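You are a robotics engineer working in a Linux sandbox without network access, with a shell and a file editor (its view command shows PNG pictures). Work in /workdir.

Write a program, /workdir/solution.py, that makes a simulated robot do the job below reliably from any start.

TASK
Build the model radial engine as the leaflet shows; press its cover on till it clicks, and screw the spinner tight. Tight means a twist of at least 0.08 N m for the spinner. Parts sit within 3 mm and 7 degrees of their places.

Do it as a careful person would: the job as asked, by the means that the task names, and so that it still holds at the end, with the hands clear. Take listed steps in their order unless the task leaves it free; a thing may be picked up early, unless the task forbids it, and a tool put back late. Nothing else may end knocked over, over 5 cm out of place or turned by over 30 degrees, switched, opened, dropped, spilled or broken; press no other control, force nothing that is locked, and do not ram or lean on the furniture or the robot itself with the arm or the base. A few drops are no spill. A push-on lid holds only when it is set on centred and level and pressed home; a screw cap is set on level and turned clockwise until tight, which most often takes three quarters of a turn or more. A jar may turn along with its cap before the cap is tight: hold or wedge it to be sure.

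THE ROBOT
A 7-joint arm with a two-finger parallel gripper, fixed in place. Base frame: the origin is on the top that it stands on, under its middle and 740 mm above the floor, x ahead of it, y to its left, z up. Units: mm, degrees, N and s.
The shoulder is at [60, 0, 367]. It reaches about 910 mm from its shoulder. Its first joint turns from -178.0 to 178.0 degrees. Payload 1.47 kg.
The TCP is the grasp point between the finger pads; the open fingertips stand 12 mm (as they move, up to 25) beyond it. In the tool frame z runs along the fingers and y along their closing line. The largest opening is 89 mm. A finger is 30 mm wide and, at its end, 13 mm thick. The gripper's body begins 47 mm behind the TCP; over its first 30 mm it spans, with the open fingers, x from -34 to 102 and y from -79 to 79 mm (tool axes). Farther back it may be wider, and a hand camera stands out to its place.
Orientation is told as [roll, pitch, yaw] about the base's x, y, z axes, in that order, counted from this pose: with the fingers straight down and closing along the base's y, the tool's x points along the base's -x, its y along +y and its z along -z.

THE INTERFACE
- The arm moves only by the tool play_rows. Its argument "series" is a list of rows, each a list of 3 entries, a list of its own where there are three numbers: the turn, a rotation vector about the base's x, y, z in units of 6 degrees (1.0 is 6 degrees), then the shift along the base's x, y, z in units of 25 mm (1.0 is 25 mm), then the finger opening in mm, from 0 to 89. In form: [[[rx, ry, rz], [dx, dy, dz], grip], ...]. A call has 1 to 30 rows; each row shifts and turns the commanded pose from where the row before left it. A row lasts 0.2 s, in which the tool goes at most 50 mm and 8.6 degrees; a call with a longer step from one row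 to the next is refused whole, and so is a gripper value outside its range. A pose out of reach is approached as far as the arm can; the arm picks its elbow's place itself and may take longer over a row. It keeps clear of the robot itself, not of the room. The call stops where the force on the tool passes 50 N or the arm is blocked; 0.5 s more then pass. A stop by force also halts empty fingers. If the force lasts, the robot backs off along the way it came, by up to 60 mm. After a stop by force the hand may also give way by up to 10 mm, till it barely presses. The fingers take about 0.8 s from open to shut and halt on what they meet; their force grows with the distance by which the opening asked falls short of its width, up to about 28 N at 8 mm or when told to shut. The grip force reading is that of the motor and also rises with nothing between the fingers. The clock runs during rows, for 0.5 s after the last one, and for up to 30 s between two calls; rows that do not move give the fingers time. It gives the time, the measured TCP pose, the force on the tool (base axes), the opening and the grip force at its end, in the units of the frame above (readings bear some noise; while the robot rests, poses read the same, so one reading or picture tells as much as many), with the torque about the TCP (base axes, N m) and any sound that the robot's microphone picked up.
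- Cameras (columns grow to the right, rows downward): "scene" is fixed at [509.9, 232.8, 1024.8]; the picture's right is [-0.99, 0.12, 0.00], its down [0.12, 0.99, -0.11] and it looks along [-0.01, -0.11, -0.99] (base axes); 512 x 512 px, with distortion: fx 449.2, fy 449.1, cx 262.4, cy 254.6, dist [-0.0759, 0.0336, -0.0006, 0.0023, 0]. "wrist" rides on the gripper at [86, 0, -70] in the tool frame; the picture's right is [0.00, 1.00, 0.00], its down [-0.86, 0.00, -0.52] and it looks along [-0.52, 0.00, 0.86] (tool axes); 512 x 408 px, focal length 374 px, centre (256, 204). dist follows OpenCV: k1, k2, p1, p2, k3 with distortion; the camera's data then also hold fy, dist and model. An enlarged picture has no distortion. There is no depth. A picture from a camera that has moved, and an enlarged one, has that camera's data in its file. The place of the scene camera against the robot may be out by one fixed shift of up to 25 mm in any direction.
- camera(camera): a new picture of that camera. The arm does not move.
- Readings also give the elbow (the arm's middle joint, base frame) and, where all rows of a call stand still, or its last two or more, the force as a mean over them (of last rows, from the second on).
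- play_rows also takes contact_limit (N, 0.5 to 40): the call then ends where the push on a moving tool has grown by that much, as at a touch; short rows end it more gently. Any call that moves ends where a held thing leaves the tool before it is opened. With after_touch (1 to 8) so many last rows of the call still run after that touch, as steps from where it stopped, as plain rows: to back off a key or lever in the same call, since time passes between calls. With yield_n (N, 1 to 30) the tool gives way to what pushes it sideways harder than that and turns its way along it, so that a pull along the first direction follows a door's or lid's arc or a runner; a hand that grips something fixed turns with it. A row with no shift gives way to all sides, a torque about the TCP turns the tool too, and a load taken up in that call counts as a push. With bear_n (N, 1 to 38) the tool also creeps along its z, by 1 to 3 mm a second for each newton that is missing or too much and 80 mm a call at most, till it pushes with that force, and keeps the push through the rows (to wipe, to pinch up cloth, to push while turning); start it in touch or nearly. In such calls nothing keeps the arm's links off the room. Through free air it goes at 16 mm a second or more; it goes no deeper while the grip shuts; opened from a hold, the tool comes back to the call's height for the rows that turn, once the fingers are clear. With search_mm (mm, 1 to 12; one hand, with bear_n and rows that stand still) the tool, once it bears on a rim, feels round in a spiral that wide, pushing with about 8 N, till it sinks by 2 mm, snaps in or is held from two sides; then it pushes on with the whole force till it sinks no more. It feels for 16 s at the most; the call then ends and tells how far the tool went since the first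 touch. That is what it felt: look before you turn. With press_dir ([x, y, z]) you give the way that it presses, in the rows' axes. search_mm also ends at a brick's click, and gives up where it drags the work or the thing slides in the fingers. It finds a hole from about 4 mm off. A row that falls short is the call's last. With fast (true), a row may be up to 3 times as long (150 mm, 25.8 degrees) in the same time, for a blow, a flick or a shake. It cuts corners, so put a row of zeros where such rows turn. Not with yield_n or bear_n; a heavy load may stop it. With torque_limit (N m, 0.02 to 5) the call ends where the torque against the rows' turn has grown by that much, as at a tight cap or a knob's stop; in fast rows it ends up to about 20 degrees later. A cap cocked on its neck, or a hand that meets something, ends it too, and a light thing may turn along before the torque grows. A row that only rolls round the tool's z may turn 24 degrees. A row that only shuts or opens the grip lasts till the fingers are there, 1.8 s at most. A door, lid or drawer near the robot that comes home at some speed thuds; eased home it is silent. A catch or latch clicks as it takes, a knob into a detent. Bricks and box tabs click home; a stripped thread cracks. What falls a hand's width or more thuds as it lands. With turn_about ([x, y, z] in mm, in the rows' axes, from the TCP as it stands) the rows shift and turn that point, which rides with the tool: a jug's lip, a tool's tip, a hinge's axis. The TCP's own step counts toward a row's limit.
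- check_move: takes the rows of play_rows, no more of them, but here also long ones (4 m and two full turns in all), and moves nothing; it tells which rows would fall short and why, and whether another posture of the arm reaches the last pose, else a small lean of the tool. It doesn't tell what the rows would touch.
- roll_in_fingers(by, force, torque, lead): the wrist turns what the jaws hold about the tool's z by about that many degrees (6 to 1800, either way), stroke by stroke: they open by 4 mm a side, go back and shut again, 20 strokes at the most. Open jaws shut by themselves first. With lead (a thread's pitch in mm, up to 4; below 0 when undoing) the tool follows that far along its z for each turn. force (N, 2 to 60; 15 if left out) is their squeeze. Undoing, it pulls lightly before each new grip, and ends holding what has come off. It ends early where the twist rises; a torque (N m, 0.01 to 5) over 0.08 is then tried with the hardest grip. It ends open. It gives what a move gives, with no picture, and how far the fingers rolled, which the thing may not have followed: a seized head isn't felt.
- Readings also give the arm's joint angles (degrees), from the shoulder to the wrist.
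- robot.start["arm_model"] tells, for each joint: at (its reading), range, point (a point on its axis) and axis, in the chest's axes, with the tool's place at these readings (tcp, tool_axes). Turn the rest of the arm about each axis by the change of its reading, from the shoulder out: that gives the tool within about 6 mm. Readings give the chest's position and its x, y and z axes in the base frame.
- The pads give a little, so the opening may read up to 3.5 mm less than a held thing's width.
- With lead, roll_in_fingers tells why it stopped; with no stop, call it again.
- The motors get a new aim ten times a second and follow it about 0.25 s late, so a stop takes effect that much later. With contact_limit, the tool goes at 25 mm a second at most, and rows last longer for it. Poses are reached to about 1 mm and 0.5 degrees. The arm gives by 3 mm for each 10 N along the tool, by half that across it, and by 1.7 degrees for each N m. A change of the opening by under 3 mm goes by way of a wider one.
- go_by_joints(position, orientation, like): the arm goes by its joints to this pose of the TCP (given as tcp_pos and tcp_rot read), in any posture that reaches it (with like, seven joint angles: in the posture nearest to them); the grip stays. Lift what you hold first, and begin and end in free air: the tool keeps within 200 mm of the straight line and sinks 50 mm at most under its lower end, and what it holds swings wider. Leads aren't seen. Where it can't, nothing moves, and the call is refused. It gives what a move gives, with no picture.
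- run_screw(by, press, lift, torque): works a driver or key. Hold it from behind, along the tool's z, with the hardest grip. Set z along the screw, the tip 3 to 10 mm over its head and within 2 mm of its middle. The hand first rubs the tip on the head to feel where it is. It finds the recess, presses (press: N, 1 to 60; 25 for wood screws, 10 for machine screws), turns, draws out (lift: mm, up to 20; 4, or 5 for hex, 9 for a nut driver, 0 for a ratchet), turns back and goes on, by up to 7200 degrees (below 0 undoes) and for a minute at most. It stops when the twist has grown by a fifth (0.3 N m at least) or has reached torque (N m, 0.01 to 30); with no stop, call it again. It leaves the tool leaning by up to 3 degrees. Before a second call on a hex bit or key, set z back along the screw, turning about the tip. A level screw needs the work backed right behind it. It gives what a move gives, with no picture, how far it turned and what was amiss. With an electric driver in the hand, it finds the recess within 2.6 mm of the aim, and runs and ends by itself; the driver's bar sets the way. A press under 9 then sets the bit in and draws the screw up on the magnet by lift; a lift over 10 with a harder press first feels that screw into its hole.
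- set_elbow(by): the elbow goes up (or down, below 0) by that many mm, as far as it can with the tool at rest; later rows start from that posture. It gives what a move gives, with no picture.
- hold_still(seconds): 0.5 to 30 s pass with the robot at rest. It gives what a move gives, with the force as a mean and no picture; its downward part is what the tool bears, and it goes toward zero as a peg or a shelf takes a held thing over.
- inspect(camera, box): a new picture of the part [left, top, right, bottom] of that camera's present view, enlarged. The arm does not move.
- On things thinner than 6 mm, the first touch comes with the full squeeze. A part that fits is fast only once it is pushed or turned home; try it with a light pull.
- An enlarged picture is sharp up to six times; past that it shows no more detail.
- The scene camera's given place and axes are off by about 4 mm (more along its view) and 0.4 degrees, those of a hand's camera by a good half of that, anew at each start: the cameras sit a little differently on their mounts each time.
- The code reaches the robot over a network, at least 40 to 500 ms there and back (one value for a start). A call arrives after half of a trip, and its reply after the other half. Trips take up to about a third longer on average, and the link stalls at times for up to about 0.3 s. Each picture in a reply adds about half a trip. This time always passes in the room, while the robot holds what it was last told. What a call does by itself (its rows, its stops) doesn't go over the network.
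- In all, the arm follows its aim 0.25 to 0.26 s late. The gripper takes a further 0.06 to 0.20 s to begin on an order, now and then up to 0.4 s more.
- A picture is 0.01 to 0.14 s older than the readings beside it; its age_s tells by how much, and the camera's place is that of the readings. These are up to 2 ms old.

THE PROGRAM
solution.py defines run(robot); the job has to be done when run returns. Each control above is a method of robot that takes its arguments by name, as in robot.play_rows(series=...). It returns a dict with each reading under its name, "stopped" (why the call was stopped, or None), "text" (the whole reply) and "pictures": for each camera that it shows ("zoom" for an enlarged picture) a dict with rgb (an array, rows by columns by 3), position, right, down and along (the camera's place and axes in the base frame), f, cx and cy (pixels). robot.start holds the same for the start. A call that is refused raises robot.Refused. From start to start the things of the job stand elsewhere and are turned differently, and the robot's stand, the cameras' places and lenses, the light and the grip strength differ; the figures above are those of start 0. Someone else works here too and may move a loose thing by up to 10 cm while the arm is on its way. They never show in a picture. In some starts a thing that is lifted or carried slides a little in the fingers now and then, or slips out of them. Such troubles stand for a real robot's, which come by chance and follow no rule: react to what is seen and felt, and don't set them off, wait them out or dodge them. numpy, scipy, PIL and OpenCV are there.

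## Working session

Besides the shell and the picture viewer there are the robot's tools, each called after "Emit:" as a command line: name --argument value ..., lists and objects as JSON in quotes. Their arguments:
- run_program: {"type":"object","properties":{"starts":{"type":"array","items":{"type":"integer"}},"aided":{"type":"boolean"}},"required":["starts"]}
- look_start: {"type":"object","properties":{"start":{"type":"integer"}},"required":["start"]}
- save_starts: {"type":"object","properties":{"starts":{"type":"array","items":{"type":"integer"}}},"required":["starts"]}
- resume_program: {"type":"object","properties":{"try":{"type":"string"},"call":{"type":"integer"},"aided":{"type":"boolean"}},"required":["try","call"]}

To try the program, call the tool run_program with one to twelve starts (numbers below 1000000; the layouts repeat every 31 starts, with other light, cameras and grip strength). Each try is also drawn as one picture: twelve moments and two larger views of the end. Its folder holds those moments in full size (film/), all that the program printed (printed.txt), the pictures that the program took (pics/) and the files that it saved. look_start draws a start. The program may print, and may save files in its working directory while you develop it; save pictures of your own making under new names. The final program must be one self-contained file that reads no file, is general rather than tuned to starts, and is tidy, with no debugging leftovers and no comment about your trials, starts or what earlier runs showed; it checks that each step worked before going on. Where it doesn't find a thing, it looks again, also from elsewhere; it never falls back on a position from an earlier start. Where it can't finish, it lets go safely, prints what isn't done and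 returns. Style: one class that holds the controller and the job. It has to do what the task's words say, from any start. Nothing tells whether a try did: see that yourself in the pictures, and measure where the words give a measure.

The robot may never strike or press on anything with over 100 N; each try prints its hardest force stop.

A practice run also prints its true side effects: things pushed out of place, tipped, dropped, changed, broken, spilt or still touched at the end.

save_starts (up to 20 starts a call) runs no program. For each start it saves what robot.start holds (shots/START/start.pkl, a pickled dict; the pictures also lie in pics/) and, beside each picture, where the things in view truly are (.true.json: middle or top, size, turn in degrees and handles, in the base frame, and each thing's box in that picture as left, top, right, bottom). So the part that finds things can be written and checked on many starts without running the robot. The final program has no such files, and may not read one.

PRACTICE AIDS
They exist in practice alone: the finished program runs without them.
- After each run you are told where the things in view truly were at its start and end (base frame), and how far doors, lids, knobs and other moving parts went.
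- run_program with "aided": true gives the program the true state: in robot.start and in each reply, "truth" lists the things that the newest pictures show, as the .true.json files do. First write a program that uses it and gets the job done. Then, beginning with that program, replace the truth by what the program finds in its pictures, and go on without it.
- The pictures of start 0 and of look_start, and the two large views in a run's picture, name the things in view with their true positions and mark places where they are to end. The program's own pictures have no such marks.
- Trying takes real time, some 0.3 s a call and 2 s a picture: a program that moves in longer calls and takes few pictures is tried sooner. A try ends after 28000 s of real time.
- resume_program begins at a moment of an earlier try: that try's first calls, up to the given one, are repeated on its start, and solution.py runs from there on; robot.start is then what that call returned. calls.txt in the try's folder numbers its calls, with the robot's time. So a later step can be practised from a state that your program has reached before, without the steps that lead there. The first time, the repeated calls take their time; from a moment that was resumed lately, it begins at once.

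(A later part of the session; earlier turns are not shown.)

```bash
cd /workdir; cat /tmp/o2 | tail -40; kill -- -$(cat /tmp/bash_jobs.1000/c341c50c8d3a/pid) 2>/dev/null; wc -l src/*
```

```text
  155 src/a_geom.py
   85 src/b_kit.py
  213 src/c_vision.py
  119 src/d_hand.py
  166 src/e_find.py
  174 src/f_grasp.py
  336 src/m_job.py
 1248 total
```

```bash
cd /workdir; cat src/a_geom.py src/b_kit.py
```

```text
import functools
import itertools
from types import SimpleNamespace as Record

import cv2
import numpy as np
from scipy import ndimage
from scipy.spatial import ConvexHull, cKDTree
from scipy.spatial.transform import Rotation

# ---------------------------------------------------------------- poses (4 x 4; mm, degrees)

X, Y, Z = np.eye(3)


def unit(v):
    v = np.asarray(v, float)
    return v / np.maximum(np.linalg.norm(v, axis=-1, keepdims=True), 1e-12)


def shift(x, y=None, z=None):
    pose = np.eye(4)
    pose[:3, 3] = x if y is None else (x, y, z)
    return pose


def turn(rotvec, about=(0, 0, 0)):
    pose = np.eye(4)
    pose[:3, :3] = Rotation.from_rotvec(np.asarray(rotvec, float), degrees=True).as_matrix()
    pose[:3, 3] = about - pose[:3, :3] @ about
    return pose


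def inverse(pose):
    out = np.eye(4)
    out[:3, :3] = pose[:3, :3].T
    out[:3, 3] = -pose[:3, :3].T @ pose[:3, 3]
    return out


def apply(pose, points):
    return np.asarray(points, float) @ pose[:3, :3].T + pose[:3, 3]


def rotvec_between(a, b):
    """The turn, about the base axes, that takes pose a to pose b."""
    return Rotation.from_matrix(b[:3, :3] @ a[:3, :3].T).as_rotvec(degrees=True)


def swing(a, b):
    """The least turn that takes direction a to direction b."""
    axis = np.cross(a, b)
    return unit(axis) * np.degrees(np.arctan2(np.linalg.norm(axis), np.dot(a, b)))


def angle(a, b):
    return float(np.degrees(np.arccos(np.clip(np.dot(unit(a), unit(b)), -1, 1))))


def wrap(degrees, period=360.0):
    return (degrees + period / 2) % period - period / 2


def heading(v):
    return float(np.degrees(np.arctan2(v[1], v[0])))


def level(degrees):
    return np.array([np.cos(np.radians(degrees)), np.sin(np.radians(degrees)), 0.0])


def distance(a, b):
    return float(np.linalg.norm(np.asarray(a, float) - b))


# ---------------------------------------------------------------- shapes


def convex(points):
    """A convex solid as (corners, outward triangles)."""
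    points = np.asarray(points, float)
    hull = ConvexHull(points)
    faces = hull.simplices.copy()
    a, b, c = points[faces].transpose(1, 0, 2)
    inward = np.sum(np.cross(b - a, c - a) * hull.equations[:, :3], axis=1) < 0
    faces[inward] = faces[inward, ::-1]
    return points, faces


def block(xs, ys, zs, bevel=0.0):
    corners = np.array(list(itertools.product(xs, ys, zs)), float)
    if not bevel:
        return convex(corners)
    inward = np.sign(corners.mean(0) - corners) * bevel
    return convex(np.vstack([corners + inward * (1 - axis) for axis in np.eye(3)]))


def loft(sections):
    """A solid through a closed run of closed sections that have the same number of corners."""
    sections = np.asarray(sections, float)
    rings, sides = sections.shape[:2]
    i, k = np.meshgrid(np.arange(rings), np.arange(sides), indexing="ij")
    a, b, c, d = (((i + di) % rings * sides + (k + dk) % sides).ravel()
                  for di, dk in ((0, 0), (0, 1), (1, 1), (1, 0)))
    return sections.reshape(-1, 3), np.vstack([np.c_[a, b, c], np.c_[a, c, d]])


def lathe(profile, sides=48):
    """A solid turned about z; its profile of (radius, z) runs up the outside and down the inside."""
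    ring = np.array([level(360 * k / sides) for k in range(sides)])
    return loft([ring * max(r, 1e-3) + Z * z for r, z in profile])


def rod(start, end, radius, sides=16):
    start, end = np.asarray(start, float), np.asarray(end, float)
    ring = apply(turn(swing(Z, unit(end - start))), [level(360 * k / sides) * radius for k in range(sides)])
    return convex(np.vstack([ring + start, ring + end]))


def moved(pose, solid):
    return apply(pose, solid[0]), solid[1]


def shape(solids, spacing=2.0, crease=28.0):
    """Triangles of the solids, and sample points on their edges with the two faces' normals."""
    triangles, points, tangents, normals = [], [], [], []
    for corners, faces in solids:
        tri = corners[faces]
        cross = np.cross(tri[:, 1] - tri[:, 0], tri[:, 2] - tri[:, 0])
        triangles.append(tri[np.linalg.norm(cross, axis=1) > 0.02])
        ends = np.sort(np.vstack([faces[:, [0, 1]], faces[:, [1, 2]], faces[:, [2, 0]]]), axis=1)
        order = np.lexsort(ends.T)
        pairs = unit(cross)[order % len(faces)].reshape(-1, 2, 3)
        for (a, b), pair in zip(corners[ends[order][::2]], pairs):
            length = distance(a, b)
            if length > 0.2 and pair[0] @ pair[1] < 0.9999:
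                n = int(length / spacing + 0.83) or 1
                points += [a + (b - a) * (k + 0.5) / n for k in range(n)]
                tangents += [(b - a) / length] * n
                normals += [pair] * n
    normals = np.array(normals)
    sharp = np.sum(normals[:, 0] * normals[:, 1], axis=1) < np.cos(np.radians(crease))
    return Record(triangles=np.vstack(triangles), points=np.array(points), tangents=np.array(tangents),
                  normals=normals, sharp=sharp)


def joined(placed):
    """One shape out of several (pose, shape) pairs."""
    return Record(triangles=np.vstack([apply(pose, m.triangles) for pose, m in placed]),
                  points=np.vstack([apply(pose, m.points) for pose, m in placed]),
                  tangents=np.vstack([m.tangents @ pose[:3, :3].T for pose, m in placed]),
                  normals=np.vstack([m.normals @ pose[:3, :3].T for pose, m in placed]),
                  sharp=np.concatenate([m.sharp for _, m in placed]))


# ---------------------------------------------------------------- the kit
# The engine's frame lies on the mat under the shaft; its x points through the slot that faces the leaflet.

MAT_TOP = 10.0
MAT_X, MAT_Y = (-134.7, 176.2), (-298.0, 298.3)
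PLINTH_TOP, SLOT_FLOOR, CASE_TOP, SHAFT_TOP = 16.0, 34.0, 56.0, 116.0
COVER_TOP, PIN_TOP, PIN_CIRCLE = 65.5, 77.9, 17.6
ORDER = (["exhaust ring"] + ["cylinder"] * 7 + ["cover", "ignition ring"] + ["small gear"] * 3
         + ["large gear", "housing", "propeller", "hub plate", "spinner"])
SEAT_HEIGHT = {"exhaust ring": PLINTH_TOP, "cylinder": SLOT_FLOOR, "cover": CASE_TOP, "ignition ring": 58.1, "small gear": COVER_TOP,
               "large gear": COVER_TOP, "housing": COVER_TOP, "propeller": 88.7, "hub plate": 99.6, "spinner": 103.7}
ENTRY_HEIGHT = {"exhaust ring": CASE_TOP, "cylinder": CASE_TOP, "ignition ring": COVER_TOP, "small gear": PIN_TOP}


def crankcase_solids():
    slope = np.tan(np.pi / 7)
    sevenths = [turn(Z * 360 * k / 7) for k in range(7)]
    core = ((23.0, SLOT_FLOOR), (23.0, CASE_TOP - 1.3), (21.85, CASE_TOP))
    posts = [convex([(x, side * y, z) for z, b in ((SLOT_FLOOR, 0), (CASE_TOP - 1.25, 0), (CASE_TOP - 0.25, 1.2))
                     for x, y in ((27 + b, 6.4 + b), (33, 6.4 + b), (33, 33 * slope), (27 + b, (27 + b) * slope))])
             for side in (1, -1)]
    return [block((-54.6, 54.6), (-54.6, 54.6), (6.5, PLINTH_TOP)),
            lathe([(0, PLINTH_TOP), (36.6, PLINTH_TOP), (36.6, SLOT_FLOOR), (0, SLOT_FLOOR)]),
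            convex([apply(t, (r, r * slope, z)) for t in sevenths for r, z in core]),
            lathe([(0, CASE_TOP), (4, CASE_TOP), (4, SHAFT_TOP - 1), (3, SHAFT_TOP), (0, SHAFT_TOP)], 24),
            *[moved(t, post) for t in sevenths for post in posts]]


def cylinder_solids():
    """Its x runs from the T-shaped foot to the rocker boxes, which are on top."""
    foot = convex([(x, side * (9 - b), z) for x in (-27, -23.8) for side in (1, -1) for z, b in ((0, 1), (1, 0), (19.2, 0))])
    solids = [foot, block((-23.8, -16.8), (-6, 6), (3.8, 15.7)), block((-16.8, -14.5), (-10.95, 10.95), (0, 19.3)),
              rod((-14.5, 0, 10), (9.7, 0, 10), 9.95, 24), rod((9.7, 0, 10), (18.6, 0, 10), 9.95, 24)]
    for side in (1, -1):
        solids += [block((19.8, 27.4), (side * 2.0, side * 9.5), (10.2, 21.2), 1.0),
                   rod((-14.5, side * 4.0, 20.2), (19.8, side * 6.2, 20.2), 0.7, 6)]
    return solids


def propeller_solids():
    stations = [(11, 0.01, 0), (11, 5.9, -0.3), (30, 9.2, 2.9), (62, 11.2, 2.5), (92, 7.2, 1.1), (100, 3, 0.5), (100, 0.01, 0)]
    blade = loft([[(x, w, 5.8 + rise), (x, 0, 5.8 + w / 9), (x, -w, 5.8 - rise), (x, 0, 5.8 - w / 9)] for x, w, rise in stations])
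    return [tube(4.4, 11.95, 10.9), blade, moved(turn(Z * 180), blade)]


def tube(bore, radius, height, sides=48):
    return lathe([(bore, 0), (radius, 0), (radius, height), (bore, height)], sides)


def kit_part(name, solids, period, cue, tilt, rests=(), crease=28.0, raised=0.0):
    """period: the turn about z after which the part looks the same (0 for a round one); cue: how it shows;
    tilt: how far it may lean on the mat's edge; rests: turns to its other ways of lying; raised: it lies on rails."""
    corners = np.vstack([solid[0] for solid in solids])
    radius = np.linalg.norm(corners[:, :2], axis=1).max()
    spacing = np.clip(radius / 18, 1.0, 2.0)
    middle, foot = Z * corners[:, 2].max() / 2, np.abs(corners[corners[:, 2] < 0.5, 1]).max()
    return Record(name=name, period=period, cue=cue, tilt=tilt, raised=raised, radius=radius, middle=middle,
                  topple=0.6 * np.degrees(np.arctan2(foot, middle[2])),
                  rests=[np.eye(4)] + [turn(rest) for rest in rests],
                  model=shape(solids, spacing, crease), rough=shape(solids, 2 * spacing, crease))


def build_kit():
    exhaust = [tube(37.7, 45.85, 11.7, 64)] + [block((s * 44, s * 67.8), (-6, 6), (0, 12), 1.0) for s in (1, -1)]
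    ignition = [lathe([(30.5, 0), (38, 0), (38, 8.2), (33.6, 8.2), (33.6, 1.1), (30.5, 1.1)], 64)]
    ignition += [block((s * 37.3, s * 53.7), (-6.2, 6.2), (0, 11.6), 0.6) for s in (1, -1)]
    cover = [lathe([(4.4, 0), (35.5, 0), (35.5, 2.1), (29.85, 2.1), (29.85, 9.5), (4.4, 9.5)], 64)]
    pin = lathe([(0, 9.5), (2.55, 9.5), (2.55, 21.1), (1.8, 21.9), (0, 21.9)], 16)
    cover += [moved(shift(level(120 * k) * PIN_CIRCLE), pin) for k in range(3)]
    housing = lathe([(4.35, 0), (29.4, 0), (29.4, 13.8), (26.5, 17.7), (22.6, 19.7), (13, 22), (4.35, 23.2)], 64)
    spinner = lathe([(0, 0), (12.85, 0), (13.1, 13.2), (10, 21.6), (4.2, 27), (0, 27.1)])
    parts = [kit_part("exhaust ring", exhaust, 180, "warm", 12), kit_part("ignition ring", ignition, 180, "warm", 16),
             kit_part("propeller", propeller_solids(), 180, "warm", 8), kit_part("housing", [housing], 0, "blue", 20, crease=40),
             kit_part("spinner", [spinner], 0, "red", 40, [Y * 90], crease=60), kit_part("cover", cover, 120, "pale", 16),
             kit_part("cylinder", cylinder_solids(), 360, "busy", 36, [X * 90, X * -90]),
             kit_part("hub plate", [tube(4.6, 12.9, 4.1)], 0, "solid", 24, raised=7.0),
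             kit_part("large gear", [tube(4.4, 9.15, 10, 36)], 0, "solid", 60, [Y * 90]),
             kit_part("small gear", [tube(2.86, 6.76, 10, 36)], 0, "busy", 60, [Y * 90])]
    return {part.name: part for part in parts}


MAT = shape([block(MAT_X, MAT_Y, (-MAT_TOP, 0))], 5.0)
FRAME = shape([block((-62, 62), (-62, 62), (0, 6.5))], 5.0)
LEAFLET_HALF, LEAFLET_TOP = 214.0, 240.0
LEAFLET = shape([block((x, x + 6), (-LEAFLET_HALF, LEAFLET_HALF), (0, x + 8)) for x in np.arange(0, LEAFLET_TOP, 6)], 50.0)
```

```bash
cd /workdir; cat src/c_vision.py src/d_hand.py
```

```text
# ---------------------------------------------------------------- fitting shapes to pictures

UPRIGHT = np.diag([0, 0, 1e4, 1e4, 1e4, 0])


def make_view(picture, error=np.zeros(6), hiding=None):
    """A picture with its camera; error is the camera's shift and turn on its mount, hiding the fingers."""
    axes = np.array([picture["right"], picture["down"], picture["along"]], float)
    u, _, vt = np.linalg.svd(axes)
    axes = u @ vt
    tone = np.sqrt(np.asarray(picture["rgb"], np.float32) + 8) * 16
    return Record(picture=picture, rgb=np.asarray(picture["rgb"], np.uint8), hiding=hiding,
                  tone=cv2.GaussianBlur(tone, (0, 0), 0.8), f=float(picture["f"]),
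                  centre=np.array([picture["cx"], picture["cy"]], float) - 0.5,
                  eye=picture["position"] + error[:3] @ axes, axes=turn(error[3:])[:3, :3] @ axes)


def project(view, points):
    local = (points - view.eye) @ view.axes.T
    return local[..., :2] / np.maximum(local[..., 2:], 1.0) * view.f + view.centre


def pixels(image, uv):
    uv = np.asarray(uv, np.float32)
    return cv2.remap(image, uv[..., 0], uv[..., 1], cv2.INTER_LINEAR, borderMode=cv2.BORDER_REPLICATE)


def hidden(eye, points, triangles, slack=0.4):
    """Which points lie behind one of the triangles, seen from eye."""
    a, b, c = (triangles - eye).transpose(1, 0, 2)
    normal = np.cross(b - a, c - a)
    depth = np.sum(normal * a, axis=1)
    front = depth < 0
    a, b, c = a[front], b[front], c[front]
    rays = (points - eye).astype(np.float32)
    hit = rays @ np.cross(a, b).T.astype(np.float32) <= 0
    hit &= rays @ np.cross(b, c).T.astype(np.float32) <= 0
    hit &= rays @ np.cross(c, a).T.astype(np.float32) <= 0
    i, j = np.nonzero(hit)
    facing = np.minimum(np.sum(rays[i] * normal[front][j], axis=1), -1e-9)
    ahead = (1 - depth[front][j] / facing) * np.linalg.norm(rays[i], axis=1) > slack
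    return np.bincount(i[ahead], minlength=len(points)) > 0


def outline(model, eye, exact=True):
    """Indices of the edge samples that show from eye, which is given in the model's frame."""
    facing = np.einsum("nij,nj->ni", model.normals, unit(eye - model.points))
    rim = facing[:, 0] * facing[:, 1] < 0
    index = np.nonzero(np.where(model.sharp, facing.max(1) > 0.03, rim))[0]
    return index[~hidden(eye, model.points[index], model.triangles)] if exact else index


def find_edges(model, pose, view, reach):
    """For each edge sample in sight: the steps of colour within reach (mm) across its edge."""
    index = outline(model, apply(inverse(pose), view.eye))
    points = apply(pose, model.points[index])
    uv = project(view, points)
    along = project(view, points + 0.1 * model.tangents[index] @ pose[:3, :3].T) - uv
    scale = view.f / distance(pose[:3, 3], view.eye)
    keep = np.all((uv > 3) & (uv < np.array(view.rgb.shape[1::-1]) - 4), axis=1)
    keep &= np.linalg.norm(along, axis=1) > 0.02 * scale
    if view.hiding is not None and keep.any():
        keep &= ~hidden(view.eye, points, view.hiding)
    if keep.sum() < 5:
        return None
    index, uv, along = index[keep], uv[keep], unit(along[keep])
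    across = along[:, ::-1] * (1, -1)
    steps = np.arange(-np.ceil(reach * scale) - 3, np.ceil(reach * scale) + 4)
    line = uv[:, None] + steps[:, None] * across[:, None]
    strip = np.array([pixels(view.tone, line + k * along[:, None]) for k in (-2, 0, 2)])
    slope = np.linalg.norm(strip.mean(0)[:, 2:] - strip.mean(0)[:, :-2], axis=2) / 2
    skew = np.linalg.norm(strip[2] - strip[0], axis=2)[:, 1:-1] / 4
    left, mid, right = slope[:, :-2], slope[:, 1:-1], slope[:, 2:]
    strength = mid ** 2 / (mid ** 2 + 36 + 12 * skew[:, 1:-1] ** 2) * ((mid > left) & (mid >= right))
    offsets = steps[2:-2] + np.clip((left - right) / np.minimum(2 * (left + right - 2 * mid), -1e-6), -0.5, 0.5)
    best = np.argsort(-strength, axis=1)[:, :8]
    return Record(points=model.points[index], uv=uv, across=across, scale=scale,
                  offsets=np.take_along_axis(offsets, best, 1), strength=np.take_along_axis(strength, best, 1))


def edge_terms(edges, pose, view, sigma):
    """Misses (mm), weights, world points and the misses' gradients for one view's edges."""
    points = apply(pose, edges.points)
    now = np.sum((project(view, points) - edges.uv) * edges.across, axis=1)
    gaps = (edges.offsets - now[:, None]) / edges.scale
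    sigma = max(sigma, 0.7 / edges.scale)
    pull = edges.strength * np.exp(-0.5 * (gaps / sigma) ** 2)
    miss = np.sum(pull ** 2 * gaps, axis=1) / (np.sum(pull ** 2, axis=1) + 1e-12)
    local = (points - view.eye) @ view.axes.T
    gradient = np.c_[edges.across, -np.sum(edges.across * local[:, :2], axis=1) / local[:, 2]]
    gradient *= view.f / edges.scale / local[:, 2:]
    return miss, pull.max(1), points, gradient @ view.axes


def nudged(pose, step):
    return shift(step[:3]) @ turn(step[3:], pose[:3, 3]) @ pose


def fit(model, pose, views, sigmas=(1.2, 0.6, 0.3, 0.15), prior=None):
    """Pull a pose onto the pictures' edges. prior: (pose, 6 x 6 information). Gives pose and match (0 to 1)."""
    match = 0.0
    for sigma in sigmas:
        seen = [(e, v) for v in views if (e := find_edges(model, pose, v, 3 * sigma)) is not None]
        if not seen:
            return pose, 0.0
        for _ in range(5):
            miss, weight, points, gradient = map(np.concatenate, zip(*[edge_terms(e, pose, v, sigma) for e, v in seen]))
            rows = np.c_[gradient, np.radians(np.cross(points - pose[:3, 3], gradient))]
            trust = weight / (4 * sigma) ** 2
            lhs, rhs = rows.T @ (rows * trust[:, None]) + np.diag([0.02] * 3 + [0.01] * 3), rows.T @ (trust * miss)
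            if prior is not None:
                lhs += prior[1]
                rhs += prior[1] @ np.r_[prior[0][:3, 3] - pose[:3, 3], rotvec_between(pose, prior[0])]
            pose = nudged(pose, 1.3 * np.linalg.solve(lhs, rhs))
        match = float(weight.mean())
    return pose, match


def calibrate(model, pose, pictures, error, sigmas=(1.5, 0.8, 0.4, 0.2, 0.12)):
    """Fit an upright model at a known height together with the hand camera's mounting error."""
    free = [0, 1, 5, 6, 7, 8, 9, 10, 11]
    belief = np.r_[np.zeros(6), np.full(3, 1 / 3.0 ** 2), np.full(3, 1 / 0.25 ** 2)]
    for sigma in sigmas:
        edges = [find_edges(model, pose, make_view(p, error), 3 * sigma) for p in pictures]
        for _ in range(5):
            lhs, rhs, weights = np.diag(belief + 1e-3), -belief * np.r_[np.zeros(6), error], []
            for seen, picture in zip(edges, pictures):
                if seen is None:
                    continue
                view = make_view(picture, error)
                miss, weight, points, gradient = edge_terms(seen, pose, view, sigma)
                rows = np.c_[gradient, np.radians(np.cross(points - pose[:3, 3], gradient)), -gradient @ view.axes.T,
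                             np.radians(np.cross(points - view.eye, gradient)) @ view.axes.T]
                trust = weight / (6 * sigma) ** 2
                lhs += rows.T @ (rows * trust[:, None])
                rhs += rows.T @ (trust * miss)
                weights.append(weight)
            step = np.zeros(12)
            step[free] = 1.3 * np.linalg.solve(lhs[np.ix_(free, free)], rhs[free])
            pose, error = nudged(pose, step[:6]), error + step[6:]
    return pose, error, float(np.concatenate(weights).mean()) if weights else 0.0


def plane_picture(view, frame, xs, ys, image=None):
    """The picture laid onto the plane z = 0 of frame (rows along ys), and where the camera saw that plane."""
    points = apply(frame, np.dstack([*np.meshgrid(xs, ys), np.zeros((len(ys), len(xs)))]))
    uv = project(view, points)
    inside = np.all((uv >= 0) & (uv <= np.array(view.rgb.shape[1::-1]) - 1), axis=2)
    return pixels(view.rgb if image is None else image, uv), inside & ((points - view.eye) @ view.axes[2] > 0)


def edge_maps(view, centre, half, cell):
    """On the level plane through centre: how near each cell is to an edge of each of twelve directions."""
    steps = np.arange(-half, half + 1) * cell
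    blur = max(0.4 * cell * view.f / distance(centre, view.eye), 0.3)
    flat, inside = plane_picture(view, shift(centre), steps, steps, cv2.GaussianBlur(view.tone, (0, 0), blur))
    gx, gy = cv2.Sobel(flat, cv2.CV_32F, 1, 0) / 8, cv2.Sobel(flat, cv2.CV_32F, 0, 1) / 8
    xx, yy, xy = np.sum(gx * gx, 2), np.sum(gy * gy, 2), np.sum(gx * gy, 2)
    energy, normal = xx + yy, 0.5 * np.arctan2(2 * xy, xx - yy)
    strength = energy / (energy + 50) * ndimage.binary_erosion(inside, iterations=2)
    maps = [strength * np.cos(normal - np.pi * (k / 12 + 0.5)) ** 12 for k in range(12)]
    return np.array([cv2.GaussianBlur(cv2.dilate(m.astype(np.float32), np.ones((3, 3))), (0, 0), 1.0) for m in maps])


def search(model, guesses, views, centre, span, cell, keep=6):
    """Slide each guessed pose over a level square of +-span; gives the poses that cover most edges."""
    size = np.linalg.norm(apply(guesses[0], model.points) - centre, axis=1).max()
    reach, half = int(span / cell), int((span + 1.4 * size + 8) / cell)
    windows = [np.lib.stride_tricks.sliding_window_view(edge_maps(v, centre, half, cell), (2 * reach + 1,) * 2, (1, 2))
               for v in views]
    found = []
    for guess in guesses:
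        total, count = np.zeros((2 * reach + 1,) * 2, np.float32), 0
        for view, window in zip(views, windows):
            index = outline(model, apply(inverse(guess), view.eye))
            points = apply(guess, model.points[index])
            ends = np.array([points, points + model.tangents[index] @ guess[:3, :3].T]) - view.eye
            ends = (view.eye + ends * (centre[2] - view.eye[2]) / ends[..., 2:] - centre)[..., :2] / cell
            way = ends[1] - ends[0]
            bins = np.rint(np.arctan2(way[:, 1], way[:, 0]) * 12 / np.pi).astype(int) % 12
            column, row = np.clip(np.rint(ends[0]).astype(int) + half - reach, 0, 2 * (half - reach)).T
            total += window[bins, row, column].sum(0)
            count += len(index)
        row, column = np.unravel_index(total.argmax(), total.shape)
        found.append((total.max() / max(count, 1), shift((column - reach) * cell, (row - reach) * cell, 0) @ guess))
    return [pose for _, pose in sorted(found, key=lambda entry: -entry[0])[:keep]]


def greenness(rgb):
    red, green, blue = np.moveaxis(rgb.astype(np.float32), -1, 0)
    return (green - red - 2 * np.maximum(blue - 1.15 * green, 0)) / (red + green + 10)


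def find_mat(views):
    """The engine's frame, roughly and up to a half turn, from the green mat round it; and how well that fits."""
    steps = np.arange(-1100, 1101, 5.0)
    votes = np.zeros((len(steps),) * 2, np.float32)
    for view in views:
        flat, inside = plane_picture(view, shift(0, 0, MAT_TOP), steps, steps, cv2.blur(view.rgb, (3, 3)))
        votes = np.where(inside & (greenness(flat) > 0.1), 1, np.where(inside & (votes == 0), -1, votes)).astype(np.float32)
    grid = np.dstack([*np.meshgrid(*[np.arange(-400, 401, 5.0)] * 2), np.zeros((161, 161))])
    best = (-1.0, np.eye(4))
    for yaw in range(0, 360, 3):
        x, y, _ = np.moveaxis(apply(turn(-Z * yaw), grid), -1, 0)
        outside = np.maximum.reduce([MAT_X[0] - x, x - MAT_X[1], MAT_Y[0] - y, y - MAT_Y[1]])
        stencil = np.where((outside < 0) & (np.maximum(abs(x), abs(y)) > 61), 1.0, -1.0 * (outside < 40))
        score = cv2.filter2D(votes, -1, stencil.astype(np.float32), borderType=cv2.BORDER_CONSTANT) / np.abs(stencil).sum()
        row, column = np.unravel_index(score.argmax(), score.shape)
        if score.max() > best[0]:
            best = (float(score.max()), shift(steps[column], steps[row], MAT_TOP) @ turn(Z * yaw))
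    return best[1], best[0]


# ---------------------------------------------------------------- the arm, the hand and the room they need

SHOULDER = np.array([60.0, 0.0, 367.0])
FINGERS_DOWN = np.diag([-1.0, 1.0, -1.0, 1.0])
STAND_X, STAND_Y, STAND_Z, PEDESTAL = (-125.0, 153.0), (-125.0, 225.0), (57.0, 103.0), 138.0
STAND = shape([block(STAND_X, STAND_Y, STAND_Z), rod(0 * Z, STAND_Z[0] * Z, PEDESTAL - 12, 24)], 50.0)
FULL_OPENING, RELEASE, LIFT = 89.0, 5.0, 14.0


def pose_of(position, orientation):
    pose = shift(position)
    pose[:3, :3] = Rotation.from_euler("xyz", orientation, degrees=True).as_matrix()
    return pose @ FINGERS_DOWN


def camera_pose(picture):
    view = make_view({**picture, "rgb": np.zeros((2, 2, 3))})
    pose = shift(view.eye)
    pose[:3, :3] = view.axes.T
    return pose


def polar(hand):
    """Radius, bearing and height round the first joint; sideways and inward lean; spin (180: camera outward)."""
    bearing = heading(hand[:3, 3] - SHOULDER)
    local = turn(-Z * bearing) @ hand
    lean = swing(-Z, local[:3, 2])
    spin = heading(-(turn(-lean) @ local)[:3, 0]) % 360
    return np.array([distance(hand[:2, 3], SHOULDER[:2]), bearing, hand[2, 3], lean[0], lean[1], spin])


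def from_polar(q):
    place = SHOULDER * (1, 1, 0) + level(q[1]) * q[0] + Z * q[2]
    return shift(place) @ turn(Z * q[1]) @ turn((q[3], q[4], 0)) @ turn(Z * q[5]) @ FINGERS_DOWN


def wrist_of(hand):
    across = level(heading(hand[:3, 3] - SHOULDER) + 90)
    return hand[:3, 3] - 247 * hand[:3, 2] - 76 * unit(np.cross(hand[:3, 2], across))


def strain(hand):
    """How awkward a pose is for the arm; infinite where it is out of reach."""
    _, bearing, _, sideways, inward, spin = polar(hand)
    wrist = wrist_of(hand) - SHOULDER
    stretch, spare = np.linalg.norm(wrist), 168 - abs(spin - 180) - 0.5 * abs(sideways)
    if not 195 < stretch < 628 or wrist @ level(bearing) < 70 or spare < 0 or abs(sideways) > 45:
        return np.inf
    return (max(stretch - 590, 230 - stretch, 0) / 25 + max(40 - spare, 0) / 25 + abs(spin - 180) / 400
            + (sideways / 20) ** 2 + (inward / 45) ** 2)


def fingertip(opening):
    """How far the fingertips stand beyond the TCP; the fingers swing on a linkage."""
    return 25.4 - 50.5 + np.sqrt(50.5 ** 2 - (opening / 2 - 10) ** 2)


def skin(xs, ys, zs, spacing):
    """Points on the faces of a box."""
    axes = [np.linspace(a, b, int(abs(b - a) / spacing) + 2) for a, b in (xs, ys, zs)]
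    grid = np.stack(np.meshgrid(*axes, indexing="ij"), -1)
    outer = np.ones(grid.shape[:3], bool)
    outer[1:-1, 1:-1, 1:-1] = False
    return grid[outer]


@functools.lru_cache(maxsize=None)
def hand_points(width, opening):
    """The room that the hand takes while it shuts from opening to width, in the tool's frame."""
    tip = max(fingertip(width), fingertip(opening))
    finger = np.vstack([skin((-15, 15), (width / 2, opening / 2 + 13), (tip - 24, tip), 3),
                        skin((-16, 16), (opening / 2, opening / 2 + 22), (tip - 42, tip - 24), 6),
                        skin((-19, 19), (opening / 2, max(opening / 2 + 34, 62)), (-47, tip - 42), 7)])
    rings = [level(a) * 55 + Z * z for a in range(0, 360, 20) for z in range(-300, -130, 25)]
    return np.vstack([finger, finger * (1, -1, 1), skin((-34, 102), (-79, 79), (-77, -47), 7),
                      skin((-50, 110), (-60, 60), (-130, -78), 20), rings])


def finger_faces(hand, opening):
    """Triangles round both fingers, a little oversize: what they hide from the camera."""
    tip = fingertip(opening) + 0.6
    fingers = [block((-15.8, 15.8), (s * (opening / 2 - 0.4), s * (opening / 2 + 30)), (-47, tip)) for s in (1, -1)]
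    return apply(hand, np.vstack([corners[faces] for corners, faces in fingers]))


def height_map(placed):
    """The heights of some (pose, shape) pairs, in cells of 1 mm round the base."""
    heights = np.zeros((2000, 2000), np.float32)
    triangles = np.vstack([apply(pose, model.triangles) for pose, model in placed])
    triangles = triangles[np.cross(triangles[:, 1] - triangles[:, 0], triangles[:, 2] - triangles[:, 0])[:, 2] > 0.01]
    for corners in triangles[np.argsort(triangles[:, :, 2].max(1))]:
        cv2.fillConvexPoly(heights, np.rint((corners[:, :2] + 1000) * 8).astype(np.int32), float(corners[:, 2].max()), shift=3)
    return heights


def widened(heights, by):
    return cv2.dilate(heights, cv2.getStructuringElement(cv2.MORPH_ELLIPSE, (2 * by + 1,) * 2))


def clearance(heights, points, overhang=False):
    """The least height of the points over the map and the robot's stand, whose plate overhangs its foot."""
    x, y, z = points.T
    column, row = np.clip(np.rint(points[:, :2]).astype(int) + 1000, 0, 1999).T
    stand = (x > STAND_X[0]) & (x < STAND_X[1]) & (y > STAND_Y[0]) & (y < STAND_Y[1])
    if overhang:
        stand &= (z > STAND_Z[0]) | (np.hypot(x, y) < PEDESTAL)
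    return float(np.min(z - np.maximum(heights[row, column], stand * STAND_Z[1])))


def hand_clearance(heights, hand, points, overhang=False):
    wrist = wrist_of(hand) + np.array([level(a) * r - Z * d for a in range(0, 360, 30) for r, d in ((25, 62), (50, 55), (75, 30))])
    return clearance(heights, np.vstack([apply(hand, points), wrist]), overhang)


def line(start, end, step, turn_step=7.0):
    """Poses along the straight way from start (left out) to end."""
    spin = rotvec_between(start, end)
    count = int(max(distance(start[:3, 3], end[:3, 3]) / step, np.linalg.norm(spin) / turn_step)) + 1
    return [nudged(start, np.r_[end[:3, 3] - start[:3, 3], spin] * (k + 1) / count) for k in range(count)]
```

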